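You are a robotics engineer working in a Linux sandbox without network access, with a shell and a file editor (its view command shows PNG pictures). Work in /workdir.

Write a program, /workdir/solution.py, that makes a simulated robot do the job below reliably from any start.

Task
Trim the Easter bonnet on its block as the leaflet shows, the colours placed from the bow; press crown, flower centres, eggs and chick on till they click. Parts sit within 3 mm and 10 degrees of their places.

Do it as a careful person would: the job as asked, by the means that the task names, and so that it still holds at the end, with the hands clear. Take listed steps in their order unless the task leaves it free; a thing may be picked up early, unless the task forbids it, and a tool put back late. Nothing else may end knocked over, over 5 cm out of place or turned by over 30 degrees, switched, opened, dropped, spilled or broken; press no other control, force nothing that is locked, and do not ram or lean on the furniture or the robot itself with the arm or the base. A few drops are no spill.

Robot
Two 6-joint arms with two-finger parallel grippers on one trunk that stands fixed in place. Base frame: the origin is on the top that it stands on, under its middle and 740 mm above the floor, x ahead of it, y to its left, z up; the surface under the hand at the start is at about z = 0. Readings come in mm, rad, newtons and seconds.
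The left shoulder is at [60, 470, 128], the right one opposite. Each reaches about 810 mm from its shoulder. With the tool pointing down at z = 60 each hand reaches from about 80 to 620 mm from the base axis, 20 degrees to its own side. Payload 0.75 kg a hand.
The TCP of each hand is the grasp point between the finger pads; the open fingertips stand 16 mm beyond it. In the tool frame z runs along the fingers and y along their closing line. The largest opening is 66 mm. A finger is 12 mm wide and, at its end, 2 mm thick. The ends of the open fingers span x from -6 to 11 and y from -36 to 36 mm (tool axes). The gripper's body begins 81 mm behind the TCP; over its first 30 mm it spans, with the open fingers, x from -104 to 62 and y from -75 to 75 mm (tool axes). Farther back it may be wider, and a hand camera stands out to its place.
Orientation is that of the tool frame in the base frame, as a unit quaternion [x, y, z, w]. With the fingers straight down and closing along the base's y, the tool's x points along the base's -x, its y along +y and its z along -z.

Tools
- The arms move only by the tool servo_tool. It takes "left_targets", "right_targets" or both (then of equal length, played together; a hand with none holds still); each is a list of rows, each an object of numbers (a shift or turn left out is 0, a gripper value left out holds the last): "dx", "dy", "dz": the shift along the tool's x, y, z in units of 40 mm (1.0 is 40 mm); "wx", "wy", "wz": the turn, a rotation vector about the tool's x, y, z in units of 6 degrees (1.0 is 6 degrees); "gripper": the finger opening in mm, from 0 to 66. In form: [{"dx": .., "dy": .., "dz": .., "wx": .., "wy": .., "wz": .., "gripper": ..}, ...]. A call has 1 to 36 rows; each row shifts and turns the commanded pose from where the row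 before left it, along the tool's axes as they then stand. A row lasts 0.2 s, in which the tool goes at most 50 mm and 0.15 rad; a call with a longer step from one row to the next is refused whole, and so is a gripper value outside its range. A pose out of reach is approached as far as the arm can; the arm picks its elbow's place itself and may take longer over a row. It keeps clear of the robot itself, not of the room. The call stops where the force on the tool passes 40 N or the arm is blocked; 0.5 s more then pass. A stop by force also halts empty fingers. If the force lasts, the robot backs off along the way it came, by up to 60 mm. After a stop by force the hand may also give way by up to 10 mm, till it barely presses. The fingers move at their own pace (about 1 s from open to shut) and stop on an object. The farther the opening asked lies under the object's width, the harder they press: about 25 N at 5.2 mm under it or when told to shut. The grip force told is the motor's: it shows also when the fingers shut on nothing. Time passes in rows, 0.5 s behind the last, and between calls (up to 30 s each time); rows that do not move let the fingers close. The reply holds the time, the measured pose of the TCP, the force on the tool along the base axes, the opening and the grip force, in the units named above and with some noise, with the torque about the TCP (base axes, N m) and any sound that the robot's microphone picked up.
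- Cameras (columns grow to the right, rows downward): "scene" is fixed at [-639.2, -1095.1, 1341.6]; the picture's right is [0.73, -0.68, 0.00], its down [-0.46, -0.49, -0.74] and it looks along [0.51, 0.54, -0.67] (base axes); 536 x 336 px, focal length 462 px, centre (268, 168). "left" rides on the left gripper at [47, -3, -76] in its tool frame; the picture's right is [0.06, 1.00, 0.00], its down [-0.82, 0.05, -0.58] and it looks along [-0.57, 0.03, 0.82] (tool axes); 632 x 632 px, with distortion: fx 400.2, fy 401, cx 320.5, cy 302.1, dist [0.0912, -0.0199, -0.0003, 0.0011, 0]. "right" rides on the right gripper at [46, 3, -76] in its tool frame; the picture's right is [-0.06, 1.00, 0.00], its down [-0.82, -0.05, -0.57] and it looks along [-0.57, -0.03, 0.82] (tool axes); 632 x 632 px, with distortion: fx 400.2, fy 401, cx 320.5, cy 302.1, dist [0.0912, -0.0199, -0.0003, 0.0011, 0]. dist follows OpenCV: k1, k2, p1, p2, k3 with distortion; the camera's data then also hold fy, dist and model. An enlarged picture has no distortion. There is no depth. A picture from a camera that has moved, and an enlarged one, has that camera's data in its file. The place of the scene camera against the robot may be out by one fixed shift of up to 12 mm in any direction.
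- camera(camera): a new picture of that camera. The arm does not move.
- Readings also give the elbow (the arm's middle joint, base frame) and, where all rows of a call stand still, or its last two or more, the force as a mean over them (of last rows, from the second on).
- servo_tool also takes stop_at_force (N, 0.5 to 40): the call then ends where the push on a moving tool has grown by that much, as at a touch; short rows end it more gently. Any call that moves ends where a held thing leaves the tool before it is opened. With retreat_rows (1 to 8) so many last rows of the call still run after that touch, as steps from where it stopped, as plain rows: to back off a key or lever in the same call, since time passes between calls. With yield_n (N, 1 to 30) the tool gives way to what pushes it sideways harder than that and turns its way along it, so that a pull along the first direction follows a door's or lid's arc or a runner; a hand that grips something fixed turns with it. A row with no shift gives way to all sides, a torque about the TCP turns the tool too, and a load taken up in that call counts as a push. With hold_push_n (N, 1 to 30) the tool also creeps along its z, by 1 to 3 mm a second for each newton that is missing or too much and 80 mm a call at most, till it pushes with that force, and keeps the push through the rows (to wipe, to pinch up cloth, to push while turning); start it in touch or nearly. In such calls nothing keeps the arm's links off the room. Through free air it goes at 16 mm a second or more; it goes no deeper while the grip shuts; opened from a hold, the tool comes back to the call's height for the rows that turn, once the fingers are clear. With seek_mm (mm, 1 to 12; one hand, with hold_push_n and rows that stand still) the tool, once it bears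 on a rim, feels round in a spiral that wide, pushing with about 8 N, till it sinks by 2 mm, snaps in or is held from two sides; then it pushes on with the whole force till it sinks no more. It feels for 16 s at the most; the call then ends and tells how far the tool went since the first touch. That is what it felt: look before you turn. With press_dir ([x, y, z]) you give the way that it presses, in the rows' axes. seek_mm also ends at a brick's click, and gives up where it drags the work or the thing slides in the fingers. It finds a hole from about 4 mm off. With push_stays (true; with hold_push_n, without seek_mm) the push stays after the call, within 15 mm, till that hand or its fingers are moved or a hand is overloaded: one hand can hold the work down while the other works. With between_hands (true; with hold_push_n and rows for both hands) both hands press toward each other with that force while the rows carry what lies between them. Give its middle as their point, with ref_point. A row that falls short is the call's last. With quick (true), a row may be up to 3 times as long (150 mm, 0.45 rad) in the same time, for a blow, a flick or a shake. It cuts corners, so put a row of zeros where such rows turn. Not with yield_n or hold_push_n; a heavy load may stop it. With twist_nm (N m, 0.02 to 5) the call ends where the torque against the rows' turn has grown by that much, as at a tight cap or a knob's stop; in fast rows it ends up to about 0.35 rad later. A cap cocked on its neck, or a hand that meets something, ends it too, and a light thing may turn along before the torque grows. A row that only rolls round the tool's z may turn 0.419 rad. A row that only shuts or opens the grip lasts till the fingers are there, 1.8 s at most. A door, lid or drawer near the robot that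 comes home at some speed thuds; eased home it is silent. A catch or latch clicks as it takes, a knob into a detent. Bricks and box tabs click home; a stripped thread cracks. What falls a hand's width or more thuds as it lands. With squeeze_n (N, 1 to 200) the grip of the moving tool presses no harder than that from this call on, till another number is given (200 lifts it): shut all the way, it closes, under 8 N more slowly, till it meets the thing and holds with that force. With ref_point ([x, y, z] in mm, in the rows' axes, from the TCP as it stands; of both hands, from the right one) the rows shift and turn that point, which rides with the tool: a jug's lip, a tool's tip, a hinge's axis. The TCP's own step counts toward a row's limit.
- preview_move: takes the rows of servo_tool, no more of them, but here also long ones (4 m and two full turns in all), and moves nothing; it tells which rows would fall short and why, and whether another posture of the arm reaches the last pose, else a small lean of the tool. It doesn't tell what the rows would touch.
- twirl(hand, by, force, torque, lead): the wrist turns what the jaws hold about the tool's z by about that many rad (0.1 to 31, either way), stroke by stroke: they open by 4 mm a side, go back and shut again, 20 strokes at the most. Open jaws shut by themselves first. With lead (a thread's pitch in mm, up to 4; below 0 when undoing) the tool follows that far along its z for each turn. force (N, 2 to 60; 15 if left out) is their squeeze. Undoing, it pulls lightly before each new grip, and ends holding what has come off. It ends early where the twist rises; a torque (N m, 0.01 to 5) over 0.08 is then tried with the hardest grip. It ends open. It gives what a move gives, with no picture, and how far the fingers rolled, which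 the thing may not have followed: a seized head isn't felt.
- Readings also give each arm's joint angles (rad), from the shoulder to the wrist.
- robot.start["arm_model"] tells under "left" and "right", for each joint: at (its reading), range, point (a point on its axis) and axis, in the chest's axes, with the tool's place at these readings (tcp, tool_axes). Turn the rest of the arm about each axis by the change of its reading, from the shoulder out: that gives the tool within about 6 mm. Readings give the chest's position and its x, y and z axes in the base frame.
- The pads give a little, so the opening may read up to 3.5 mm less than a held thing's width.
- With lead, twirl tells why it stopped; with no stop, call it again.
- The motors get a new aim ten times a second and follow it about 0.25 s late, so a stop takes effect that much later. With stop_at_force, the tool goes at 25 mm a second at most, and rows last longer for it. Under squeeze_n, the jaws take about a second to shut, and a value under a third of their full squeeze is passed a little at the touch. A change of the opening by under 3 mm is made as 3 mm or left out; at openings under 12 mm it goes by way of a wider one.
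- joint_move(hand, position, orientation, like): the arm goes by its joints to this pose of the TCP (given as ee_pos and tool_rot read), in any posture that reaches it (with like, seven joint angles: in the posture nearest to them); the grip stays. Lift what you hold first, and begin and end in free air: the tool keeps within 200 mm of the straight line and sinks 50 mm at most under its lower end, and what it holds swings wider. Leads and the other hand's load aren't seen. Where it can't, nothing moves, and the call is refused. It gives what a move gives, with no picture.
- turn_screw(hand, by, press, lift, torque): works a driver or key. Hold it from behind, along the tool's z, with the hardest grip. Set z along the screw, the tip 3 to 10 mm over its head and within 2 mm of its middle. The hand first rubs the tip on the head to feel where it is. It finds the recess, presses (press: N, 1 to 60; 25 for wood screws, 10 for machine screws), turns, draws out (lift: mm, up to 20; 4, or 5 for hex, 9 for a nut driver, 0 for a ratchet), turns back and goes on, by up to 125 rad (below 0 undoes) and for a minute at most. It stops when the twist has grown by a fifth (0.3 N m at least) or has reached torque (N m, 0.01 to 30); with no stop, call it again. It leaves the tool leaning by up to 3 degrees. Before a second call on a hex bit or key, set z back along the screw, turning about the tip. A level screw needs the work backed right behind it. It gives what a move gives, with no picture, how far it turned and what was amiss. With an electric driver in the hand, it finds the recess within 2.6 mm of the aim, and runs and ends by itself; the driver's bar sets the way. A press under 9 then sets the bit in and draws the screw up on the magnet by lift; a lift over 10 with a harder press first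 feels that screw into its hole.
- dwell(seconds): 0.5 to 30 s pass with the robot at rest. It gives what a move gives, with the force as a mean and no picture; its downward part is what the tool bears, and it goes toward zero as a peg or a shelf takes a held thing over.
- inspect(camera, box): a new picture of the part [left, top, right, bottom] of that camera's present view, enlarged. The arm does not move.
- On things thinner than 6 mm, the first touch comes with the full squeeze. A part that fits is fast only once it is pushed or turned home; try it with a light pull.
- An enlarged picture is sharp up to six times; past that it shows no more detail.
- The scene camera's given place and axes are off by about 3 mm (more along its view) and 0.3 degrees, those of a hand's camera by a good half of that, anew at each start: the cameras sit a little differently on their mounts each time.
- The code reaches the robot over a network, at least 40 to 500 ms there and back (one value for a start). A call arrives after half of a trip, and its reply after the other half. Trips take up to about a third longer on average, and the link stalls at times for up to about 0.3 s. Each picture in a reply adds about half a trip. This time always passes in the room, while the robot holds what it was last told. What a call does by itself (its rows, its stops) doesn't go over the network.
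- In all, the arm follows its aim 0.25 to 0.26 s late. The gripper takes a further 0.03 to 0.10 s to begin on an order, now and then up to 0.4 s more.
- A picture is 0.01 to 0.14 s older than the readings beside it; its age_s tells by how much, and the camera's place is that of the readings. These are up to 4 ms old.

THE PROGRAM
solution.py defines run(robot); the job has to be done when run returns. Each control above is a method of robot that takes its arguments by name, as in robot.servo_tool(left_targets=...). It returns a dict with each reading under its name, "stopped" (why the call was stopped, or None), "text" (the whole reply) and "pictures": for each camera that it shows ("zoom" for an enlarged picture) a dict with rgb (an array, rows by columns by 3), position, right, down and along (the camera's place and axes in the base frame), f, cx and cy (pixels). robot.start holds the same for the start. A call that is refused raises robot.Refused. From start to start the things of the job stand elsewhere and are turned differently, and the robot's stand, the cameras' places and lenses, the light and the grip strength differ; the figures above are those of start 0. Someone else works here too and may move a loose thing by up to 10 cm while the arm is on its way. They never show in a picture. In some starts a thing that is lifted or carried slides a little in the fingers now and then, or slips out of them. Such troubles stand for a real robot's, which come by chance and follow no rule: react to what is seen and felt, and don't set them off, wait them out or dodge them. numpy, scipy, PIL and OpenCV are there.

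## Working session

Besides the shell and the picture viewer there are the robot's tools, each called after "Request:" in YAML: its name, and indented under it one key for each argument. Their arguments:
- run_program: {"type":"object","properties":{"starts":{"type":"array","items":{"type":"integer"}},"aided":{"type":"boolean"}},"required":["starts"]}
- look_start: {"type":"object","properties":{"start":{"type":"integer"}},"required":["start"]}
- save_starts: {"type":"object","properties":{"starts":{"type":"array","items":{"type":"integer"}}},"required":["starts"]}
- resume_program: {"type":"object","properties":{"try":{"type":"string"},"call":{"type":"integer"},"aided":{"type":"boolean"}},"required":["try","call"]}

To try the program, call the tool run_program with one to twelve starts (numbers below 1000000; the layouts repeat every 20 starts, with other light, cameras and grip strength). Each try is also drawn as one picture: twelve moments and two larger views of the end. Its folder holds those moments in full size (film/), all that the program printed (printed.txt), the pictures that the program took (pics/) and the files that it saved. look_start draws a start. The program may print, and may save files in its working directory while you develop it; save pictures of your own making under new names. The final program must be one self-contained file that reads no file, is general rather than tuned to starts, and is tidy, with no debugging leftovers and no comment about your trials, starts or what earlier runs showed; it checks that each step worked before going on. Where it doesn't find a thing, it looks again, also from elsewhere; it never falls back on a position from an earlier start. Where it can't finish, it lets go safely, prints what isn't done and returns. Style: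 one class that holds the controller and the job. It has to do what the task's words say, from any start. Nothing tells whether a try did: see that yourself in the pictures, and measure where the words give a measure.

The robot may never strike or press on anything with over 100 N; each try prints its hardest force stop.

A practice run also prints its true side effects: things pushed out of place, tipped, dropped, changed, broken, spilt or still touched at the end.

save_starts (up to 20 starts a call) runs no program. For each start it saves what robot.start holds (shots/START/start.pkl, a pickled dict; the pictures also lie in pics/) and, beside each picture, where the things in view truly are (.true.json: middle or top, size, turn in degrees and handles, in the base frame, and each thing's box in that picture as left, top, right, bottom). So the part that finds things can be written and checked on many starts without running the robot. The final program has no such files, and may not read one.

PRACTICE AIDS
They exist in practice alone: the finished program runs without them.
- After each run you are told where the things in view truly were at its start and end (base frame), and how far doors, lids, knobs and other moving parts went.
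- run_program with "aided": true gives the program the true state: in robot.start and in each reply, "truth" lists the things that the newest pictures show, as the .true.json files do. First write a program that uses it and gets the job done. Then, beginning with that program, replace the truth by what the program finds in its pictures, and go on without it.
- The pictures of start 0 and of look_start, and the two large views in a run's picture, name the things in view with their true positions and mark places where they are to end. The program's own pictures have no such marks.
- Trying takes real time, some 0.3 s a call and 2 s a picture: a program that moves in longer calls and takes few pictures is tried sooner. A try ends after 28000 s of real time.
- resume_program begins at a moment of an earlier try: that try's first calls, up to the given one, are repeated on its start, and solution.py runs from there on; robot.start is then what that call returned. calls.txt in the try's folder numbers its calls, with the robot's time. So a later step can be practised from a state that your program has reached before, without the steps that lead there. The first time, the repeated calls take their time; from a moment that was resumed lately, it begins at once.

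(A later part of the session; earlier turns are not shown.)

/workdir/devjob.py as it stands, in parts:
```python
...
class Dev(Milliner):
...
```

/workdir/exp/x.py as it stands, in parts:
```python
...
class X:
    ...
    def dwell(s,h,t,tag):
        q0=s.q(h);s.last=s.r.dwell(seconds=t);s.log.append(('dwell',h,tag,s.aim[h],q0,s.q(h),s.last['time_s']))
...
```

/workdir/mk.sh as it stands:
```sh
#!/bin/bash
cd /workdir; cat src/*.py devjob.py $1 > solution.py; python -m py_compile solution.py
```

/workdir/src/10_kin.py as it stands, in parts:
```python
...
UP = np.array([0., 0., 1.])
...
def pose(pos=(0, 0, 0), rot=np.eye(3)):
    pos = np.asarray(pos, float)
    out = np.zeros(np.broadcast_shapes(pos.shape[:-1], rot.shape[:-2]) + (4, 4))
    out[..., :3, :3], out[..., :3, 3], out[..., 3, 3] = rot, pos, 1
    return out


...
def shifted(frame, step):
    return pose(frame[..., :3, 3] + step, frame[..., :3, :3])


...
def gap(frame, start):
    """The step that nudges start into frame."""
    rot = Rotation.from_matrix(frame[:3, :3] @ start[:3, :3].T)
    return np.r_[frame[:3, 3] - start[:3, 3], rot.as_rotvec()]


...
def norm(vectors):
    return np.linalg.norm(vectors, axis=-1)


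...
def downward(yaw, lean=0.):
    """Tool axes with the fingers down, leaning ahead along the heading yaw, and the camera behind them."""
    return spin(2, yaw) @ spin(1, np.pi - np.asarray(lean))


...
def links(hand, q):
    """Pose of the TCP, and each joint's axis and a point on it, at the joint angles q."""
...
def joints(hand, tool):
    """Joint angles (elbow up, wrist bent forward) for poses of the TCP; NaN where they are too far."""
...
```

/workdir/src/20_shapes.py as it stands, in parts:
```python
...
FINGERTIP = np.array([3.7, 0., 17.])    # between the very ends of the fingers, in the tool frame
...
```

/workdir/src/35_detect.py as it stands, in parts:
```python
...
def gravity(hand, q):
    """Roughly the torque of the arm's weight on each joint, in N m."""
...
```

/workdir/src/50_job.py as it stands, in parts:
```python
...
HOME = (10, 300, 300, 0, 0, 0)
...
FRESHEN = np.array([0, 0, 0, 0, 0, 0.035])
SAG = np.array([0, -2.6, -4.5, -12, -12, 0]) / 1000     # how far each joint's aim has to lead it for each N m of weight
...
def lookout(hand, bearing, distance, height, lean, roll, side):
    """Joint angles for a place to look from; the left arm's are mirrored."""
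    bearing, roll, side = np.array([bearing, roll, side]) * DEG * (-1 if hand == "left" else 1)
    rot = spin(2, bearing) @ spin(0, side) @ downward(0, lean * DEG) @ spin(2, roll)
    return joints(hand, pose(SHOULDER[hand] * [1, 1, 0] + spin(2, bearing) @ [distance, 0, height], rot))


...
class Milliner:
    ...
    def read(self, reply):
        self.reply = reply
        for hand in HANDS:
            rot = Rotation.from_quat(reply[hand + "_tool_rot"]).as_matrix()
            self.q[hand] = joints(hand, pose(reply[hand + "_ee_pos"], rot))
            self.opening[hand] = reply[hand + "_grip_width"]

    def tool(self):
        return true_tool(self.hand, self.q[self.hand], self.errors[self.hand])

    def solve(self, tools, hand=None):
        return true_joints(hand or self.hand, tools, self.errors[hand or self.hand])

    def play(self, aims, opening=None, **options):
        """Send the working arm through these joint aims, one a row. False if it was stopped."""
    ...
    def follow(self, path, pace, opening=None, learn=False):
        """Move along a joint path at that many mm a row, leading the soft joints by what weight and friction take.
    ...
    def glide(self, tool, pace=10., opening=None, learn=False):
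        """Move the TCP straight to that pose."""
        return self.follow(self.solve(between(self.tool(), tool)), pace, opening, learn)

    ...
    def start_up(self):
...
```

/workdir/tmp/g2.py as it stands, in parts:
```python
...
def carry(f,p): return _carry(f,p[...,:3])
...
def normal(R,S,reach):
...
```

Request:
run_program:
  starts: [1,4]
  aided: true

```text
start 1: the program ran to its end; ended at 250 s after 98 calls; force stops 0; side effects: none; picture: runs/021_start1/film.png
truly, at the start (base frame, mm): wooden hat block middle [333.0, 22.0, 34.0], turned -109.0 degrees; bonnet brim middle [273.0, 273.0, 13.0], turned 158.0 degrees; lilac hatband middle [484.0, 201.0, 7.0], turned 101.0 degrees; yarn nest middle [496.0, 314.0, 7.0], turned 171.0 degrees; felt leaf ring middle [232.0, -133.0, 6.0], turned -94.0 degrees; large pink flower middle [404.0, -320.0, 9.0], turned -6.0 degrees; small purple flower middle [444.0, -392.0, 9.0], turned 35.0 degrees; felt leaf ring middle [215.0, -341.0, 6.0], turned -99.0 degrees; large lilac flower middle [292.0, -342.0, 9.0], turned 165.0 degrees; small white flower middle [154.0, -62.0, 9.0], turned -121.0 degrees; felt leaf ring middle [141.0, -223.0, 6.0], turned 149.0 degrees; large purple flower middle [307.0, -158.0, 9.0], turned -5.0 degrees; small pink flower middle [283.0, -244.0, 9.0], turned -179.0 degrees; bonnet crown middle [480.0, 63.0, 26.0], turned -98.0 degrees; felt chick middle [480.0, 393.0, 12.0], turned 7.0 degrees; flower centre middle [419.0, 244.0, 8.0], turned -168.0 degrees
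truly, at the end (base frame, mm): wooden hat block middle [309.0, 74.0, 34.0], turned -109.0 degrees; bonnet brim middle [273.0, 273.0, 13.0], turned 158.0 degrees; lilac hatband middle [484.0, 201.0, 7.0], turned 101.0 degrees; yarn nest middle [496.0, 314.0, 7.0], turned 171.0 degrees; felt leaf ring middle [232.0, -133.0, 6.0], turned -94.0 degrees; large pink flower middle [404.0, -320.0, 9.0], turned -6.0 degrees; small purple flower middle [444.0, -392.0, 9.0], turned 35.0 degrees; felt leaf ring middle [215.0, -341.0, 6.0], turned -99.0 degrees; large lilac flower middle [292.0, -342.0, 9.0], turned 165.0 degrees; small white flower middle [154.0, -62.0, 9.0], turned -121.0 degrees; felt leaf ring middle [141.0, -223.0, 6.0], turned 149.0 degrees; large purple flower middle [307.0, -158.0, 9.0], turned -5.0 degrees; small pink flower middle [283.0, -244.0, 9.0], turned -179.0 degrees; bonnet crown middle [480.0, 63.0, 26.0], turned -98.0 degrees; felt chick middle [480.0, 393.0, 12.0], turned 7.0 degrees; flower centre middle [419.0, 244.0, 8.0], turned -168.0 degrees
[ 0.7  0.8 -1.2] [-0.4  0.   1.2] [ 0.8 -0.4 -1.5] [-0.5  0.8 -2.3] creep [-0.7  0.3 -2.2] | [-1.2  0.5 -3. ] [-0.9  0.7 -4.2]
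[ 1.1  0.8 -5.2] [-1.1 -0.6  1.9] [0.5 0.6 0.8] [0.4 0.4 1.9] creep [ 0.2 -0.1  1.7] | [-0.1  0.7 -2.3] [ 0.5 -0.7 -1.1]
[-0.6  3.6  2.4  5.9 -0.3  0. ] [ 1 -1  1 -1 -1 -1]
[ 0.6  0.8 -0.5] [-0.4 -0.2  0.5] [-0.2  0.2 -0.4] [ 0.2 -0.2 -0. ] creep [ 0.6 -1.   0.7] | [-0.1 -0.8 -0.1] [ 0.3 -1.6 -0.4]
[ 0.1  0.7 -0.3] [-0.5 -0.3  0.2] [0.3 0.5 0.2] [-0.5 -0.1  0.1] creep [ 0.2 -1.1  0.9] | [-0.3 -0.8 -0.7] [-0.8 -0.7 -1.4]
[-2.4 -2.3  1.8  8.8  0.8 -5.4] [ 1  1  1  1 -1  1]
[ 0.4  1.3 -1.5] [-0.5  0.1 -0.8] [-0.6 -0.9  0.7] [-0.7  0.7 -0.2] creep [-0.3  0.2  1. ] | [ 0.  -0.4  0.1] [ 0.2 -0.9  0.5]
[ 0.4  0.7 -0.8] [ 0.4  0.6 -0.9] [-1.5 -0.2 -0.5] [0.5 0.4 0.2] creep [ 0.6 -0.1  1.3] | [ 0.4 -0.1  0.1] [ 0.6 -0.3 -0.3]
[-0.3  3.5  2.   2.2  2.2 -3.1] [ 1  1  1 -1 -1  1]
[-0.4  0.  -2.5] [-0.1  0.4  0.4] [-1.3 -0.7 -4.2] [0.3 0.6 4.9] creep [0.8 0.6 4.8] | [0.5 0.  3. ] [1.4 1.  2.8]
[-1.5  0.9 -1.1] [ 1.  -0.5  2.7] [-0.7 -0.4 -4.3] [-0.3 -0.4  0.5] creep [ 0.6 -0.2  2.5] | [0.9 0.1 3.2] [1.2 0.  0.8]
[ 1.4  2.6  4.9  1.6 -1.7 -2.5] [ 1  1  1  1 -1  1]
[ 0.4 -0.1 -0.1] [-0.1 -0.2 -0.6] [-1.1  0.1 -0.5] [ 0.  -0.3  0.5] creep [0.7 0.2 0.7] | [ 0.6 -0.1  0.8] [ 0.3 -0.8  0.5]
[-0.4 -0.7 -0.8] [-0.1  0.  -0.1] [ 1.4 -0.1  0. ] [-0.9  1.4  0.4] creep [-0.5  1.7  0.8] | [-1.3 -0.1 -0.6] [-0.8  0.2 -0.6]
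[-3.  -0.8  4.2 -2.8 -7.3 -1.4] [ 1  1  1 -1 -1  1]
[-0.   0.1 -1.7] [-0.9 -0.   0.5] [ 0.2 -0.  -0.9] [-0.4 -0.3 -0.1] creep [ 0.3 -0.5  0.8] | [ 0.8 -0.3 -0.9] [ 0.9 -0.  -0.6]
[-0.2  0.2 -1. ] [-0.6 -0.3 -1.4] [-0.2 -0.6 -0.1] [0.6 1.  1.1] creep [0.9 1.1 1.6] | [ 1.1  0.9 -0.1] [ 0.3  0.1 -0.1]
[-0.3  0.7  8.5  2.1 -8.7 -3.5] [ 1  1  1  1 -1  1]

start 4: the program ran to its end; ended at 264 s after 98 calls; force stops 0; side effects: none; picture: runs/021_start4/film.png
truly, at the start (base frame, mm): wooden hat block middle [332.0, 36.0, 34.0], turned -90.0 degrees; bonnet brim middle [200.0, 257.0, 13.0], turned -99.0 degrees; lilac hatband middle [484.0, 205.0, 7.0], turned 79.0 degrees; yarn nest middle [377.0, 357.0, 7.0], turned 118.0 degrees; felt leaf ring middle [331.0, -113.0, 6.0], turned -102.0 degrees; large pink flower middle [63.0, -131.0, 9.0], turned -43.0 degrees; small purple flower middle [285.0, -260.0, 9.0], turned -68.0 degrees; felt leaf ring middle [212.0, -219.0, 6.0], turned -93.0 degrees; large lilac flower middle [190.0, -38.0, 9.0], turned -82.0 degrees; small white flower middle [398.0, -329.0, 9.0], turned 76.0 degrees; felt leaf ring middle [124.0, -332.0, 6.0], turned 143.0 degrees; large purple flower middle [354.0, -215.0, 9.0], turned 102.0 degrees; small pink flower middle [410.0, -137.0, 9.0], turned -87.0 degrees; bonnet crown middle [469.0, 93.0, 26.0], turned -100.0 degrees; felt chick middle [375.0, 176.0, 12.0], turned -3.0 degrees; blue felt egg middle [296.0, -345.0, 12.0], turned 63.0 degrees
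truly, at the end (base frame, mm): wooden hat block middle [332.0, 36.0, 34.0], turned -90.0 degrees; bonnet brim middle [200.0, 257.0, 13.0], turned -99.0 degrees; lilac hatband middle [484.0, 205.0, 7.0], turned 79.0 degrees; yarn nest middle [377.0, 357.0, 7.0], turned 118.0 degrees; felt leaf ring middle [331.0, -113.0, 6.0], turned -102.0 degrees; large pink flower middle [63.0, -131.0, 9.0], turned -43.0 degrees; small purple flower middle [285.0, -260.0, 9.0], turned -68.0 degrees; felt leaf ring middle [212.0, -219.0, 6.0], turned -93.0 degrees; large lilac flower middle [190.0, -38.0, 9.0], turned -82.0 degrees; small white flower middle [398.0, -329.0, 9.0], turned 76.0 degrees; felt leaf ring middle [124.0, -332.0, 6.0], turned 143.0 degrees; large purple flower middle [354.0, -215.0, 9.0], turned 102.0 degrees; small pink flower middle [402.0, -151.0, 9.0], turned -46.0 degrees; bonnet crown middle [469.0, 93.0, 26.0], turned -100.0 degrees; felt chick middle [375.0, 176.0, 12.0], turned -3.0 degrees; flower centre middle [524.0, -98.0, 8.0], turned 6.0 degrees
[-0.6  0.8 -4.2] [1.4 0.2 0.4] [-0.3 -0.7  0.9] [-0.  -0.4  0.2] creep [-0.1 -0.8  0.2] | [-0.4 -0.3 -1.5] [-0.8  0.  -3.4]
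[-2.   0.4 -1.2] [ 1.   0.6 -0.4] [ 1.4 -0.2  1.6] [0.9 0.4 1.5] creep [ 0.1 -1.2  1.6] | [-0.6 -0.2 -2.1] [-0.9  0.1 -5. ]
[ 0.5 -2.8  5.3  2.8 -3.2 -3.3] [ 1 -1  1 -1 -1 -1]
[-0.2  1.  -0.1] [-0.7 -0.2 -0.4] [ 0.  -0.5 -0.8] [-0.6  0.5  0.4] creep [0.  0.1 1.1] | [-1.  -0.8  1.5] [-0.4 -1.4  0.7]
[-0.3 -0.7  0. ] [ 0.4  0.1 -1.2] [-0.8  0.9  0.8] [-0.1 -0.8 -0.2] creep [ 0.3 -1.4  0.7] | [ 0.  -1.  -0.9] [-0.8 -0.6 -0.9]
[-2.8  1.3 -0.4  4.5  4.2 -7.4] [ 1  1  1  1 -1  1]
[-0.4  1.1 -0.6] [-0.3 -0.4 -0.6] [-0.2  0.  -0.7] [-0.8  0.6 -0. ] creep [-0.6 -0.1  1.4] | [-0.3 -0.3 -0. ] [-0.4 -0.4  0.8]
[ 0.1  1.7 -2. ] [-0.9 -1.1  1. ] [ 0.4 -1.6 -0.1] [0.4 1.4 0.1] creep [0.8 0.9 1.2] | [-0.4  1.6 -0.9] [-0.9  1.9 -0.9]
[-1.9  5.6 -5.4 -0.9  4.2 -3.8] [ 1  1  1 -1 -1  1]
[-0.1 -0.6 -5.5] [-0.1 -0.2  4.5] [1.2 0.6 1.3] [-0.6  0.1 -0.3] creep [-0.1  0.3 -0.3] | [-1.  -1.2 -2.6] [-0.6 -1.2 -4.5]
[-0.  -0.3 -0.7] [ 0.4 -0.2 -2. ] [ 0.3 -0.3  0.5] [-1.1  0.9 -0.1] creep [-0.6  1.   1. ] | [-0.2 -0.1 -1. ] [-0.3 -0.3 -0.4]
[-3.4  5.6 -1.9  4.   3.6 -0.5] [ 1  1  1  1 -1  1]
[ 0.  -1.1 -0.8] [ 0.1  0.1 -0.1] [-0.1  0.5  0.6] [ 0.   0.8 -1.2] creep [ 0.4  1.2 -0.5] | [-0.6 -0.  -0.8] [ 0.4 -0.1 -0.4]
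[ 0.6 -1.5 -0.6] [-0.2 -0.1 -0.6] [-0.7  1.  -0.7] [ 0.2 -0.7  1.9] creep [ 0.6 -0.2  2.6] | [-0.2 -1.3  2.4] [0.9 0.2 0.4]
[ 0.7  6.3  0.9 -1.8 -1.1  1.8] [ 1  1  1 -1 -1  1]
[ 0.2 -1.  -1.9] [-1.1  0.2  0.1] [-1.   0.6 -0.2] [ 0.6 -0.5 -0.3] creep [ 1.4 -0.5  0.5] | [ 1.2 -0.5 -0.6] [ 1.9 -0.7  0.2]
[-1.8 -0.1 -3. ] [ 1.  -0.9  2. ] [-0.1  0.4 -0.2] [-0.1 -0.3  0.4] creep [ 0.6 -0.1  1.4] | [ 0.5 -1.2 -1. ] [ 1.1 -1.1 -1.7]
[ 0.5  4.  -2.  -0.   6.2 -1.8] [ 1  1  1  1 -1  1]
```

```bash
cd /workdir; cat > exp/e15.py <<'EOF'
def run(robot):
    m=Dev(robot);m.start_up();m.note=lambda *a:None;rng=np.random.default_rng(0);R={}
    SAG[:]=np.array([0,-2.6,-2.8,-12,-12,0])/1000
    for i in range(5):
        r=robot.dwell(seconds=0.5);print(r['left_ee_pos'],r['left_tool_rot'],r['left_joint angles'] if 'left_joint angles' in r else [k for k in r])
    for h,P,yaw in(('left',[334,23,90],-1),('left',[300,300,60],0),('left',[420,150,80],-2),('right',[334,-23,90],1.5),('right',[200,-250,60],0),('right',[400,-150,40],2.)):
        m.hand=h;T=pose(P,downward(yaw));m.follow(np.linspace(m.q[h],m.solve(T),20),26)
        for var in 'AABBCC':
            T1=shifted(T,rng.normal(size=3)*[3,3,1]);goal=m.solve(T1);way=goal-m.solve(shifted(T1,UP*10));sg=np.where(way<0,-1,1)
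            way=sg*np.maximum(abs(way),0.004)
            stick=np.array([4.7,3+0.75*abs(gravity(h,goal)[1]),7,2,2,5])/1000
            lead=SAG*gravity(h,goal)+sg*stick;off=np.zeros(3);out=[]
            for i in range(4):
                aim=m.solve(shifted(T1,off))+lead
                if var=='A': rows=[aim-way-2*sg*stick]*3+[aim-way*s for s in (0.7,0.4,0.15,0)]
                if var=='B': rows=[aim-way-2*sg*stick]*3+[aim-way*s for s in (1,.8,.6,.45,.3,.2,.1,0)]+[aim+FRESHEN*s for s in(1,-1,1,0)]
                if var=='C':
                    if i==0: rows=[aim-way-2*sg*stick]*3+[aim-way*s for s in (0.7,0.4,0.15,0)]
                    else:
                        e=gap(T1,m.tool())[:3];rest=m.q[h]+SAG*gravity(h,goal)
                        d=m.solve(shifted(m.tool(),e))-m.q[h]
                        rows=[rest+d+stick*np.clip(d/0.001,-1,1)*0.8]*3
                m.play(np.array(rows))
                e=gap(T1,m.tool())[:3];out.append(e)
                if i<3 and var!='C': off+=e*0.8
            if var=='C': lead=SAG*gravity(h,goal)+sg*stick;T0=m.tool()
            else: T0=shifted(T1,off)
            t0=m.tool()
            m.play(m.solve(np.array([shifted(T0,-UP*z) for z in (1.5,3,4.5)]))+lead);out.append(gap(shifted(t0,-UP*4.5),m.tool())[:3])
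            R.setdefault(var,[]).append(out)
        m.follow(np.linspace(m.q[h],lookout(h,*HOME),20),26)
    for v,o in R.items():
        o=np.array(o);print(v,'lat rms',np.sqrt(np.mean(np.sum(o[...,:2]**2,-1),0)),'max',norm(o[...,:2]).max(0),'z rms',np.sqrt(np.mean(o[...,2]**2,0)))
EOF
./mk.sh exp/e15.py
```

```text
(no output)
```

Request:
run_program:
  starts: [2]
  aided: true

```text
start 2: the program ran to its end; ended at 475 s after 199 calls; force stops 0; side effects: none; picture: runs/022_start2/film.png
truly, at the start (base frame, mm): wooden hat block middle [339.0, 68.0, 34.0], turned -103.0 degrees; bonnet brim middle [220.0, 348.0, 13.0], turned -92.0 degrees; lilac hatband middle [449.0, 230.0, 7.0], turned -31.0 degrees; yarn nest middle [391.0, 452.0, 7.0], turned -59.0 degrees; felt leaf ring middle [194.0, -85.0, 6.0], turned -80.0 degrees; large pink flower middle [424.0, -306.0, 9.0], turned 20.0 degrees; small purple flower middle [193.0, -156.0, 9.0], turned 179.0 degrees; felt leaf ring middle [101.0, -153.0, 6.0], turned 127.0 degrees; large lilac flower middle [335.0, -261.0, 9.0], turned -73.0 degrees; small white flower middle [155.0, -344.0, 9.0], turned -75.0 degrees; felt leaf ring middle [248.0, -300.0, 6.0], turned -57.0 degrees; large purple flower middle [173.0, 29.0, 9.0], turned -15.0 degrees; small pink flower middle [346.0, -130.0, 9.0], turned -29.0 degrees; bonnet crown middle [492.0, 399.0, 26.0], turned 147.0 degrees; felt chick middle [431.0, 306.0, 12.0], turned -84.0 degrees; flower centre middle [296.0, -178.0, 8.0], turned 33.0 degrees
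truly, at the end (base frame, mm): wooden hat block middle [339.0, 68.0, 34.0], turned -103.0 degrees; bonnet brim middle [220.0, 348.0, 13.0], turned -92.0 degrees; lilac hatband middle [449.0, 230.0, 7.0], turned -31.0 degrees; yarn nest middle [391.0, 452.0, 7.0], turned -59.0 degrees; felt leaf ring middle [194.0, -85.0, 6.0], turned -80.0 degrees; large pink flower middle [424.0, -306.0, 9.0], turned 20.0 degrees; small purple flower middle [193.0, -156.0, 9.0], turned 179.0 degrees; felt leaf ring middle [101.0, -153.0, 6.0], turned 127.0 degrees; large lilac flower middle [335.0, -261.0, 9.0], turned -73.0 degrees; small white flower middle [155.0, -344.0, 9.0], turned -75.0 degrees; felt leaf ring middle [248.0, -300.0, 6.0], turned -57.0 degrees; large purple flower middle [173.0, 29.0, 9.0], turned -15.0 degrees; small pink flower middle [407.0, -191.0, 9.0], turned -26.0 degrees; bonnet crown middle [492.0, 399.0, 26.0], turned 147.0 degrees; felt chick middle [431.0, 306.0, 12.0], turned -84.0 degrees; flower centre middle [296.0, -178.0, 8.0], turned 33.0 degrees
[358.3, 416.4, 294.0] [0.086, 0.996, 0.002, -0.012] [0.178, -0.15, 0.0, 1.518, -0.002, 1.798, 0.005]
[358.1, 416.5, 294.0] [0.086, 0.996, 0.002, -0.012] [0.178, -0.15, 0.0, 1.52, -0.002, 1.798, 0.003]
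[357.8, 416.7, 294.0] [0.086, 0.996, 0.002, -0.012] [0.178, -0.152, 0.0, 1.52, 0.0, 1.798, 0.003]
[357.8, 416.7, 294.0] [0.086, 0.996, 0.002, -0.012] [0.178, -0.152, 0.0, 1.52, 0.0, 1.798, 0.003]
[357.7, 416.8, 293.9] [0.086, 0.996, 0.002, -0.012] [0.178, -0.152, 0.0, 1.522, 0.0, 1.798, 0.003]
A lat rms [1.44 1.2  1.2  0.9  0.98] max [2.24 1.71 2.53 1.53 1.55] z rms [1.8  1.18 1.38 0.98 1.01]
B lat rms [1.37 0.81 0.92 1.1  0.83] max [2.3  1.49 1.23 1.79 1.94] z rms [1.78 1.33 0.68 0.99 2.  ]
C lat rms [0.94 0.85 0.66 0.83 0.89] max [1.62 1.42 1.32 1.51 1.49] z rms [1.86 1.03 1.13 0.76 1.61]
```

```bash
cd /workdir; for r in 017 018 019; do echo == $r; sed -n '/^def run/,$p' runs/${r}_start1/solution.py | cut -c1-200; cut -c1-250 runs/${r}_start1/printed.txt | head -24; done
```

```text
== 017
def run(robot):
    m=Dev(robot,'/workdir/runs/014_start1/ck_54.pkl');m.use('left');h='left'
    T=pose([334,23,130],downward(-1.0));q=m.solve(T);m.travel(q)
    def cmd(aim,n=2):
        m.play(np.array([aim]*n));p=m.picture();qp=joints(h,given_frame(p)@inv(m.given_mounts[h]))
        print(d,(m.q[h]-q)*1000,(np.array(m.reply[h+'_joint angles'])[[0,1,3,4,5,6]]*[-1,1,1,-1,1,-1]-q)*1000,(qp-q)*1000,m.reply[h+'_force'])
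    base=q+SAG*gravity(h,q)
    for d in [-14,*range(0,21,2),20,20,20,*range(18,-5,-2)]:
        cmd(base+d/1000)
[54 0s r] route 3 3
[55 131s l] route 462 462
-14 [ -7.47  -3.15 -28.77 -13.86  -4.92  -7.12] [ -7.08  -1.85 -31.34 -12.58  -2.3   -6.81] [ -8.33  -3.48 -27.8  -13.19  -7.17  -7.9 ] [-0.9, 2.4, -2.5]
0 [ -5.67  -2.99 -22.27  -2.84   1.44  -5.47] [ -6.08  -1.85 -24.34  -2.58   3.7   -4.81] [ -6.35  -3.73 -20.84  -2.54  -1.38  -6.63] [1.8, -4.1, 1.8]
2 [ -3.76   1.65 -18.82   1.66  14.14  -3.65] [ -4.08   1.15 -17.34   1.42  13.7   -1.81] [ -4.12  -0.48 -14.69   0.98   7.13  -3.81] [-5.0, 7.2, -1.5]
4 [ -1.81   1.56 -16.91   2.74   6.12  -1.66] [ -2.08   1.15 -15.34   1.42   4.7    0.19] [ -2.    -0.44 -12.68   1.78   1.16  -1.73] [0.5, -2.5, 1.1]
6 [  1.2    1.6  -11.78   8.74   6.54   1.25] [  0.92   1.15 -10.34  10.42   4.7    2.19] [ 0.71 -0.89 -6.17  9.27  0.54  0.57] [-0.3, 1.1, -0.1]
8 [  2.14   1.33 -10.38  10.33  10.83   2.16] [  2.92   1.15 -10.34   8.42  10.7    3.19] [ 2.2   0.48 -8.44  8.61  6.84  2.22] [-2.4, 3.3, 0.1]
10 [  5.07   1.67 -10.3    7.58  11.24   5.14] [  4.92   1.15 -10.34   8.42  11.7    5.19] [ 3.74  0.78 -7.99  8.65  8.15  3.98] [-0.8, 0.3, 1.3]
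12 [  5.52   5.72 -10.77  11.78  16.74   5.51] [  5.92   5.15 -10.34  11.42  17.7    7.19] [ 5.2   4.21 -7.77 10.77 12.6   5.06] [-1.3, 1.4, 1.3]
14 [  6.75   7.91 -10.28  13.29  23.93   6.71] [  5.92   8.15 -10.34  13.42  22.7    7.19] [ 6.84  5.45 -6.17 13.24 19.15  6.47] [-3.0, 4.2, -0.4]
16 [11.11  7.27 -4.48 12.48 16.08  9.36] [11.92  8.15 -6.34 13.42 18.7  10.19] [10.75  7.97 -5.8  13.29 14.85 10.2 ] [1.0, -3.9, 2.2]
18 [10.81  9.28 -6.65 15.91 22.58 10.73] [11.92  8.15 -5.34 15.42 22.7  10.19] [10.29  7.47 -2.4  15.57 17.41  9.38] [-0.3, -0.6, 2.3]
20 [13.63 11.59 -4.66 17.6  23.68 11.78] [12.92 12.15 -5.34 18.42 24.7  14.19] [12.84 10.74 -2.61 18.08 19.77 12.24] [-0.1, -1.9, 2.4]
20 [13.73 11.23 -3.02 17.6  22.41 11.88] [12.92 12.15 -3.34 18.42 24.7  14.19] [13.09 11.05 -2.37 18.16 19.95 12.37] [0.4, -0.8, 2.7]
20 [12.9  11.87 -3.8  19.36 23.48 11.01] [12.92 12.15 -3.34 18.42 24.7  14.19] [13.35 11.35 -2.11 18.21 20.1  12.52] [-0.6, -1.7, 1.9]
20 [13.   11.5  -2.48 19.36 22.53 11.1 ] [12.92 12.15 -3.34 18.42 24.7  14.19] [13.42 10.15  0.39 18.6  19.18 12.45] [0.4, -2.0, 1.9]
18 [14.05 16.66 -6.06 18.25 31.66 12.2 ] [12.92 15.15 -3.34 18.42 29.7  14.19] [13.61 13.4   0.89 18.68 24.83 12.38] [-6.4, 8.5, -2.1]
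16 [14.34 16.85 -6.43 17.44 29.12 14.23] [12.92 17.15 -5.34 18.42 29.7  14.19] [13.62 14.18 -0.74 18.73 24.14 12.35] [-4.5, 7.6, -2.5]
14 [14.53 15.24 -3.99 12.13 25.5  14.52] [12.92 17.15 -5.34 13.42 27.7  14.19] [13.58 14.52 -2.48 12.69 22.46 12.55] [-3.5, 6.0, -1.6]
12 [14.77 15.61 -5.   13.07 24.37 14.75] [12.92 17.15 -6.34 15.42 25.7  14.19] [13.33 14.71 -3.19 14.93 20.68 12.25] [-3.1, 6.0, -2.4]
10 [ 14.44  16.   -12.09  13.23  22.14  12.67] [ 12.92  17.15 -12.34  13.42  22.7   14.19] [13.58 14.66 -9.11 14.08 18.28 12.63] [-3.8, 6.3, -2.6]
8 [ 11.79  14.61 -12.01  14.35  12.73  10.  ] [ 11.92  17.15 -15.34  13.42  15.7   12.19] [ 11.51  14.75 -12.26  13.2   10.7   10.39] [4.1, -4.9, 1.5]
6 [ 11.1   16.38 -15.45   8.95  16.06  11.16] [ 11.92  15.15 -15.34   8.42  15.7   10.19] [ 10.4   14.64 -12.88   8.43  12.56   8.95] [-2.6, 5.3, -3.5]
== 018
def run(robot):
    m=Dev(robot,'/workdir/runs/014_start1/ck_54.pkl');m.use('left');h='left'
    T=pose([334,23,130],downward(-1.0));q=m.solve(T);m.travel(q);T0=links(h,q)[0]
    def cmd(rows,**kw):
        m.read(m.robot.servo_tool(left_targets=rows,**kw));p=m.picture();t=given_frame(p)@inv(m.given_mounts[h]);g=gap(t,T0)
        print(g[:3]@T0[:3,:3],g[3:]@T0[:3,:3]*1000,(joints(h,t)-q)*1000,np.array(m.reply[h+'_force'])@T0[:3,:3],m.reply['time_s'])
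    cmd([{}]*5)
    print('tiny')
    for k in range(6): cmd([dict(dz=1e-4*(-1)**k)])
    print('small')
    for k in range(6): cmd([dict(dz=.01*(-1)**k)])
    print('dz 1mm')
    for k in range(16): cmd([dict(dz=.025)])
    print('dy 1mm')
    for k in range(10): cmd([dict(dy=.025)])
    print('dx 1mm')
    for k in range(10): cmd([dict(dx=.025)])
    print('dz 1mm in 5')
    for k in range(8): cmd([dict(dz=.005)]*5)
[54 0s r] route 3 3
[55 131s l] route 462 462
[-1.57 -1.73 -6.73] [  0.37 -13.89   4.01] [ -2.92  -6.77 -10.58  -0.68   3.43   0.87] [10.51 -0.32  2.72] 138.0
tiny
[-1.64 -1.63 -6.74] [  0.28 -14.13   3.94] [ -2.77  -6.66 -10.8   -0.61   3.31   0.96] [ 9.2  -0.03  3.14] 138.9
[-1.78 -1.59 -6.75] [  0.24 -14.3    3.89] [ -2.71  -6.11 -11.78  -0.57   3.57   0.96] [ 9.14 -0.18  2.04] 139.7
[-1.8  -1.58 -6.76] [  0.21 -14.5    3.89] [ -2.71  -6.24 -11.59  -0.55   3.3    0.96] [9.69 0.02 1.03] 140.5
[-1.86 -1.49 -6.87] [  0.16 -14.65   3.86] [ -2.56  -6.08 -12.22  -0.5    3.62   1.07] [8.45 0.   1.65] 141.4
[-2.01 -1.45 -6.87] [  0.12 -14.81   3.83] [ -2.5   -5.53 -13.2   -0.47   3.89   1.09] [ 8.6  -0.49  1.16] 142.2
[-2.01 -1.44 -6.87] [  0.04 -14.87   3.8 ] [ -2.52  -5.57 -13.15  -0.39   3.81   1.05] [ 8.28 -1.14  0.77] 143.1
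small
[-2.08 -1.35 -6.88] [  0.01 -15.04   3.78] [ -2.36  -5.42 -13.43  -0.37   3.78   1.18] [ 7.76 -0.05  0.57] 143.9
[-2.02 -1.35 -6.85] [ -0.03 -14.35   3.75] [ -2.37  -5.01 -14.05  -0.31   4.68   1.14] [ 6.57 -0.39  0.29] 144.7
[-2.38 -1.38 -6.49] [  0.25 -13.22   3.45] [ -2.35  -2.21 -17.76  -0.56   6.72   0.84] [11.57 -0.4   2.1 ] 145.6
[-2.45 -1.29 -6.5 ] [  0.23 -13.49   3.43] [ -2.19  -2.12 -17.95  -0.55   6.57   0.99] [9.15 0.17 1.24] 146.4
[-2.55 -1.33 -6.61] [  0.15 -13.65   3.44] [ -2.31  -1.81 -18.85  -0.47   6.99   0.87] [ 7.98 -0.16  2.06] 147.4
[-2.61 -1.24 -6.61] [  0.13 -13.81   3.39] [ -2.14  -1.66 -19.13  -0.46   6.96   0.98] [ 7.43 -0.24  1.27] 148.2
dz 1mm
[-2.71 -1.29 -6.62] [  0.1  -13.95   3.39] [ -2.25  -1.33 -19.72  -0.43   7.08   0.87] [6.16 0.53 0.59] 149.1
[-3.75 -1.3  -6.45] [ -0.16 -19.     3.24] [ -2.36  -1.19 -19.35  -0.31   1.51   0.61] [-2.11 -0.41 -1.76] 149.9
[-4.06 -1.3  -6.3 ] [ -0.24 -20.25   3.16] [ -2.4   -0.88 -19.4   -0.25   0.     0.5 ] [-1.84  0.9  -2.18] 150.7
[-4.46 -1.07 -6.21] [ -0.52 -22.47   3.2 ] [ -2.06  -1.08 -18.7   -0.04  -2.72   0.88] [-2.   -0.23 -2.36] 151.6
[-4.26 -1.26 -4.96] [ -0.16 -21.37   3.52] [ -2.34  -0.89 -14.87  -0.37  -5.64   0.98] [-2.6  -0.23 -3.25] 152.7
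[-4.4  -1.22 -4.77] [ -0.2  -21.58   3.52] [ -2.28  -0.36 -15.16  -0.34  -6.09   1.05] [-0.26 -0.61 -1.19] 153.5
== 019
def run(robot):
    m=Dev(robot,'/workdir/runs/014_start1/ck_54.pkl');m.use('left');h='left'
    T=pose([250,200,130],downward(-.96));q=m.solve(T);m.travel(q);T0=links(h,q)[0]
    def cmd(rows,**kw):
        m.read(m.robot.servo_tool(left_targets=rows,**kw));g=gap(links(h,m.q[h])[0],T0)
        return np.r_[g[:3]@T0[:3,:3],g[3:]@T0[:3,:3]*1000]
    cmd([dict(dy=.1)]*3)
    for s,n in((.05,1),(.2,1),(.5,1),(2,1),(.05,20),(.2,5),(.02,25)):
        print('dy',s,n,np.diff([cmd([dict(dy=s/40)]*n)[1] for k in range(13)]))
    cmd([dict(wx=.1)]*3)
    for s,n in((.3,1),(1,1),(3,1),(.3,10)):
        print('wx',s,n,np.diff([cmd([dict(wx=s/104.7)]*n)[3] for k in range(15)]).round(0))
    cmd([dict(dy=-.1)]*3)
    print('dy+rot',np.diff([cmd([dict(dy=-2/40,wy=.03*(-1)**k)])[1] for k in range(13)]))
    print('dy hold',np.diff([cmd([dict(dy=-2/40),{},{},{}])[1] for k in range(13)]))
    print('dy 10',np.diff([cmd([dict(dy=-10/40)])[1] for k in range(10)]))
[54 0s r] route 3 3
[55 131s l] route 312 312
dy 0.05 1 [ 0.    0.08  0.83  0.08  0.    0.08  0.08  0.    0.08  0.    0.08 -0.  ]
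dy 0.2 1 [ 0.08 -0.    0.08  0.36  0.39  0.08 -0.05  1.    0.08 -0.    0.08  0.  ]
dy 0.5 1 [0.05 1.05 0.77 0.08 1.   0.   1.25 0.   1.16 0.14 0.08 0.08]
dy 2 1 [1.51 1.99 2.35 2.08 1.49 1.88 1.   2.11 2.77 2.19 1.49 1.91]
dy 0.05 20 [2.58 2.17 1.46 2.88 1.99 1.89 1.63 1.37 2.5  1.95 2.8  1.37]
dy 0.2 5 [1.25 0.26 0.82 0.73 1.63 0.87 0.99 0.86 1.03 1.19 0.08 1.18]
dy 0.02 25 [ 0.51  0.28  0.24  0.17  0.17  0.08 -0.04  0.14  0.   -0.14  0.22  0.14]
wx 0.3 1 [-0.  0.  0.  1. -0. -0.  0.  0.  0.  0. 13. -0.  0.  0.]
wx 1 1 [ 0. -0.  1. -0.  0. -0.  0.  0. -0.  0. 15. -1.  0.  0.]
wx 3 1 [-0. 10. -1.  0.  7. -0.  9.  1.  0. -0.  8.  0.  1.  7.]
wx 0.3 10 [-1.  1. -0. 10.  5.  2.  8.  0. -0.  7.  9.  0. -0.  2.]
dy+rot [-2.47 -1.46 -1.65 -2.32 -2.35 -1.06 -1.89 -2.5  -2.38 -1.31 -1.61 -3.  ]
dy hold [-1.78 -1.47 -1.97 -2.6  -1.64 -1.53 -1.83 -2.86 -1.25 -2.56 -1.71 -2.53]
dy 10 [-10.59 -10.26  -9.48 -10.5  -10.18  -8.7   -9.85 -10.63  -9.76]
```

```bash
cd /workdir; cat > exp/e16.py <<'EOF'
def run(robot):
    m=Dev(robot);m.start_up();m.note=lambda *a:None;h='left';m.hand=h
    T=pose([300,150,150],downward(-.96));q=m.solve(T);m.follow(np.linspace(m.q[h],q,20),26);T0=links(h,q)[0]
    def get():
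        g=gap(links(h,m.q[h])[0],T0);return np.r_[g[:3]@T0[:3,:3],g[3:]@T0[:3,:3]*1000]
    def cmd(rows,**kw):
        m.read(m.robot.servo_tool(left_targets=rows,**kw));return get()
    for kw in ({},dict(yield_n=30),dict(stop_at_force=30),dict(quick=True)):
        print(kw)
        for s,ax in((.5,1),(2,1),(2,2)):
            k='d'+'xyz'[ax];cmd([{k:.1}]*2,**kw)
            X=np.array([cmd([{k:s/40}],**kw) for i in range(11)])
            print(k,s,np.diff(X[:,ax]).round(1),'sd',(X-np.polyval(np.polyfit(np.arange(11),X,1),np.arange(11)[:,None])).std(0).round(2))
            cmd([{k:-(8+11*s)/40}])
    print('joint_move');X=[]
    for i in range(14):
        T1=T0@pose([0,0,2*i]);q=joints(h,T1);like=np.insert(q*[-1,1,1,-1,1,-1],2,0)
        m.read(m.robot.joint_move(hand=h,position=T1[:3,3].tolist(),like=like.tolist(),orientation=Rotation.from_matrix(T1[:3,:3]).as_quat().tolist()));X.append(get())
    X=np.array(X)[3:];print(np.diff(X[:,2]),(X-np.polyval(np.polyfit(np.arange(11),X,1),np.arange(11)[:,None])).std(0).round(2),X[-1],m.robot.time)
EOF
./mk.sh exp/e16.py
```

```text
(no output)
```

Request:
run_program:
  starts: [1]
  aided: true

```text
start 1: the program ran to its end; ended at 137 s after 173 calls; force stops 0; side effects: none; picture: runs/023_start1/film.png
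truly, at the start (base frame, mm): wooden hat block middle [333.0, 22.0, 34.0], turned -109.0 degrees; bonnet brim middle [273.0, 273.0, 13.0], turned 158.0 degrees; lilac hatband middle [484.0, 201.0, 7.0], turned 101.0 degrees; yarn nest middle [496.0, 314.0, 7.0], turned 171.0 degrees; felt leaf ring middle [232.0, -133.0, 6.0], turned -94.0 degrees; large pink flower middle [404.0, -320.0, 9.0], turned -6.0 degrees; small purple flower middle [444.0, -392.0, 9.0], turned 35.0 degrees; felt leaf ring middle [215.0, -341.0, 6.0], turned -99.0 degrees; large lilac flower middle [292.0, -342.0, 9.0], turned 165.0 degrees; small white flower middle [154.0, -62.0, 9.0], turned -121.0 degrees; felt leaf ring middle [141.0, -223.0, 6.0], turned 149.0 degrees; large purple flower middle [307.0, -158.0, 9.0], turned -5.0 degrees; small pink flower middle [283.0, -244.0, 9.0], turned -179.0 degrees; bonnet crown middle [480.0, 63.0, 26.0], turned -98.0 degrees; felt chick middle [480.0, 393.0, 12.0], turned 7.0 degrees; flower centre middle [419.0, 244.0, 8.0], turned -168.0 degrees
truly, at the end (base frame, mm): wooden hat block middle [333.0, 22.0, 34.0], turned -109.0 degrees; bonnet brim middle [273.0, 273.0, 13.0], turned 158.0 degrees; lilac hatband middle [484.0, 201.0, 7.0], turned 101.0 degrees; yarn nest middle [496.0, 314.0, 7.0], turned 171.0 degrees; felt leaf ring middle [232.0, -133.0, 6.0], turned -94.0 degrees; large pink flower middle [404.0, -320.0, 9.0], turned -6.0 degrees; small purple flower middle [444.0, -392.0, 9.0], turned 35.0 degrees; felt leaf ring middle [215.0, -341.0, 6.0], turned -99.0 degrees; large lilac flower middle [292.0, -342.0, 9.0], turned 165.0 degrees; small white flower middle [154.0, -62.0, 9.0], turned -121.0 degrees; felt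 leaf ring middle [141.0, -223.0, 6.0], turned 149.0 degrees; large purple flower middle [307.0, -158.0, 9.0], turned -5.0 degrees; small pink flower middle [283.0, -244.0, 9.0], turned -179.0 degrees; bonnet crown middle [480.0, 63.0, 26.0], turned -98.0 degrees; felt chick middle [480.0, 393.0, 12.0], turned 7.0 degrees; flower centre middle [419.0, 244.0, 8.0], turned -168.0 degrees
{}
dy 0.5 [0.  0.5 1.4 0.6 0.  0.  0.7 0.6 0.2 1. ] sd [0.11 0.35 0.07 0.69 0.43 0.  ]
dy 2 [1.2 2.5 2.1 1.9 1.8 2.4 2.2 2.1 1.6 1.8] sd [0.09 0.24 0.06 0.   0.   0.  ]
dz 2 [2.3 0.9 2.9 1.5 2.5 2.3 2.1 1.8 2.  1.2] sd [0.45 0.1  0.39 0.68 0.64 0.  ]
{'yield_n': 30}
dy 0.5 [0.1 0.7 0.7 0.1 0.7 0.9 0.1 0.8 0.1 0.4] sd [0.11 0.21 0.16 0.62 0.43 0.  ]
dy 2 [1.3 2.6 1.3 2.4 1.6 1.9 2.4 2.  1.6 2. ] sd [0.16 0.25 0.11 0.22 0.71 0.  ]
dz 2 [1.7 1.5 0.5 1.5 2.5 1.3 2.2 2.3 2.  2.5] sd [0.32 0.07 0.71 0.51 1.59 0.  ]
{'stop_at_force': 30}
dy 0.5 [0.7 0.4 0.8 0.  1.1 0.8 0.2 0.7 0.  0.9] sd [0.11 0.22 0.07 0.61 0.42 0.  ]
dy 2 [1.3 2.4 1.1 2.8 1.8 1.8 2.2 2.9 0.9 1.8] sd [0.14 0.4  0.11 0.24 0.77 0.  ]
dz 2 [1.1 1.1 0.5 1.  1.7 2.5 1.6 2.1 3.2 1.5] sd [0.38 0.1  1.04 0.31 2.22 0.51]
{'quick': True}
dy 0.5 [0.7 0.1 0.7 0.2 0.9 0.2 0.6 0.  0.8 0.4] sd [0.17 0.17 0.09 0.34 0.73 0.  ]
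dy 2 [2.1 1.8 1.7 1.6 1.7 1.9 2.1 2.1 2.1 2.2] sd [0.14 0.28 0.1  0.54 0.46 0.  ]
dz 2 [1.5 1.8 2.2 0.3 1.1 2.  1.9 2.1 1.9 2.2] sd [0.3  0.12 0.58 0.29 1.68 0.51]
joint_move
[2.3 0.6 2.3 1.8 2.3 2.  2.  1.6 2.  2. ] [0.22 0.08 0.33 0.55 0.91 0.  ] [ 0.57  0.4  28.4   0.15  8.94  0.39] 136.6
```

```bash
cd /workdir; cat > exp/e17.py <<'EOF'
def run(robot):
    m=Dev(robot);m.start_up();m.note=lambda *a:None;rng=np.random.default_rng(0);R={}
    SAG[:]=np.array([0,-2.6,-2.8,-12,-12,0])/1000
    def slide(points):
        h=m.hand;rows=[];c=m.command[h]
        for p in points:
            s=((p-c[:3,3])@c[:3,:3]).round(1);c=c@pose(s);rows.append(dict(zip(('dx','dy','dz'),(s/40).tolist())))
        m.read(m.robot.servo_tool(**{h+'_targets':rows}));m.command[h]=c
    for h,P,yaw in(('left',[334,23,90],-1),('left',[300,300,60],0),('left',[420,150,80],-2),('right',[334,-23,90],1.5),('right',[200,-250,60],0),('right',[400,-150,40],2.)):
        m.hand=h;T=pose(P,downward(yaw));m.follow(np.linspace(m.q[h],m.solve(T),20),26)
        for var in 'DDEEFF':
            T1=shifted(T,rng.normal(size=3)*[3,3,1]);m.glide(shifted(T1,UP*15));goal=m.solve(T1)
            _,ax,pt=links(h,goal);J=np.cross(ax[:3],pt[3]-pt[:3]).T
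            way=np.linalg.solve(J,-UP);sg=np.where(way<0,-1,1)
            stick=np.array([4.7,3+0.75*abs(gravity(h,goal)[1]),7])/1000
            err=lambda T:carry(T,FINGERTIP[None])[0]-carry(m.tool(),FINGERTIP[None])[0]
            rest=m.command[h][:3,3]+err(T1);aim=rest+J@(sg*stick);out=[]
            for i in range(4):
                if var=='D' or i==0:
                    back=J@(sg*(2*stick+np.maximum(abs(way)*6,.004)));slide([aim-back]*2+[aim-back*s for s in (.6,.3,.1,0)])
                elif var=='E': slide([aim]*2)
                else:
                    d=np.linalg.solve(J,e);w=np.where(abs(d)>0.0007,np.sign(d),0)
                    slide([aim+J@((w-sg)*stick)]*3+[aim-J@(sg*stick)]*1)
                e=err(T1);out.append(e)
                if i<3: aim=aim+e*0.8
            t0=m.tool()
            slide([aim-UP*z for z in (1.5,3,4.5)]);out.append(err(shifted(t0,-UP*4.5)))
            R.setdefault(var,[]).append(out)
        m.follow(np.linspace(m.q[h],lookout(h,*HOME),20),26)
    for v,o in R.items():
        o=np.array(o);print(v,'lat rms',np.sqrt(np.mean(np.sum(o[...,:2]**2,-1),0)),'max',norm(o[...,:2]).max(0),'z rms',np.sqrt(np.mean(o[...,2]**2,0)))
EOF
./mk.sh exp/e17.py
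```

```text
(no output)
```

Request:
run_program:
  starts: [2]
  aided: true

```text
start 2: the program ran to its end; ended at 412 s after 230 calls; force stops 0; side effects: none; picture: runs/024_start2/film.png
truly, at the start (base frame, mm): wooden hat block middle [339.0, 68.0, 34.0], turned -103.0 degrees; bonnet brim middle [220.0, 348.0, 13.0], turned -92.0 degrees; lilac hatband middle [449.0, 230.0, 7.0], turned -31.0 degrees; yarn nest middle [391.0, 452.0, 7.0], turned -59.0 degrees; felt leaf ring middle [194.0, -85.0, 6.0], turned -80.0 degrees; large pink flower middle [424.0, -306.0, 9.0], turned 20.0 degrees; small purple flower middle [193.0, -156.0, 9.0], turned 179.0 degrees; felt leaf ring middle [101.0, -153.0, 6.0], turned 127.0 degrees; large lilac flower middle [335.0, -261.0, 9.0], turned -73.0 degrees; small white flower middle [155.0, -344.0, 9.0], turned -75.0 degrees; felt leaf ring middle [248.0, -300.0, 6.0], turned -57.0 degrees; large purple flower middle [173.0, 29.0, 9.0], turned -15.0 degrees; small pink flower middle [346.0, -130.0, 9.0], turned -29.0 degrees; bonnet crown middle [492.0, 399.0, 26.0], turned 147.0 degrees; felt chick middle [431.0, 306.0, 12.0], turned -84.0 degrees; flower centre middle [296.0, -178.0, 8.0], turned 33.0 degrees
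truly, at the end (base frame, mm): wooden hat block middle [339.0, 68.0, 34.0], turned -103.0 degrees; bonnet brim middle [220.0, 348.0, 13.0], turned -92.0 degrees; lilac hatband middle [449.0, 230.0, 7.0], turned -31.0 degrees; yarn nest middle [391.0, 452.0, 7.0], turned -59.0 degrees; felt leaf ring middle [194.0, -85.0, 6.0], turned -80.0 degrees; large pink flower middle [424.0, -306.0, 9.0], turned 20.0 degrees; small purple flower middle [193.0, -156.0, 9.0], turned 179.0 degrees; felt leaf ring middle [101.0, -153.0, 6.0], turned 127.0 degrees; large lilac flower middle [335.0, -261.0, 9.0], turned -73.0 degrees; small white flower middle [155.0, -344.0, 9.0], turned -75.0 degrees; felt leaf ring middle [248.0, -300.0, 6.0], turned -57.0 degrees; large purple flower middle [173.0, 29.0, 9.0], turned -15.0 degrees; small pink flower middle [346.0, -130.0, 9.0], turned -29.0 degrees; bonnet crown middle [492.0, 399.0, 26.0], turned 147.0 degrees; felt chick middle [431.0, 306.0, 12.0], turned -84.0 degrees; flower centre middle [296.0, -178.0, 8.0], turned 33.0 degrees
D lat rms [2.57 1.54 0.77 0.76 0.98] max [3.5  2.95 1.43 1.43 1.36] z rms [2.27 2.52 1.44 1.44 1.27]
E lat rms [2.91 1.04 1.03 2.08 1.59] max [4.16 2.35 1.95 3.26 2.93] z rms [2.72 2.16 2.78 2.66 3.55]
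F lat rms [2.92 2.61 1.11 1.03 3.4 ] max [4.25 4.22 2.1  2.18 4.97] z rms [1.69 2.25 1.62 1.19 0.95]
```

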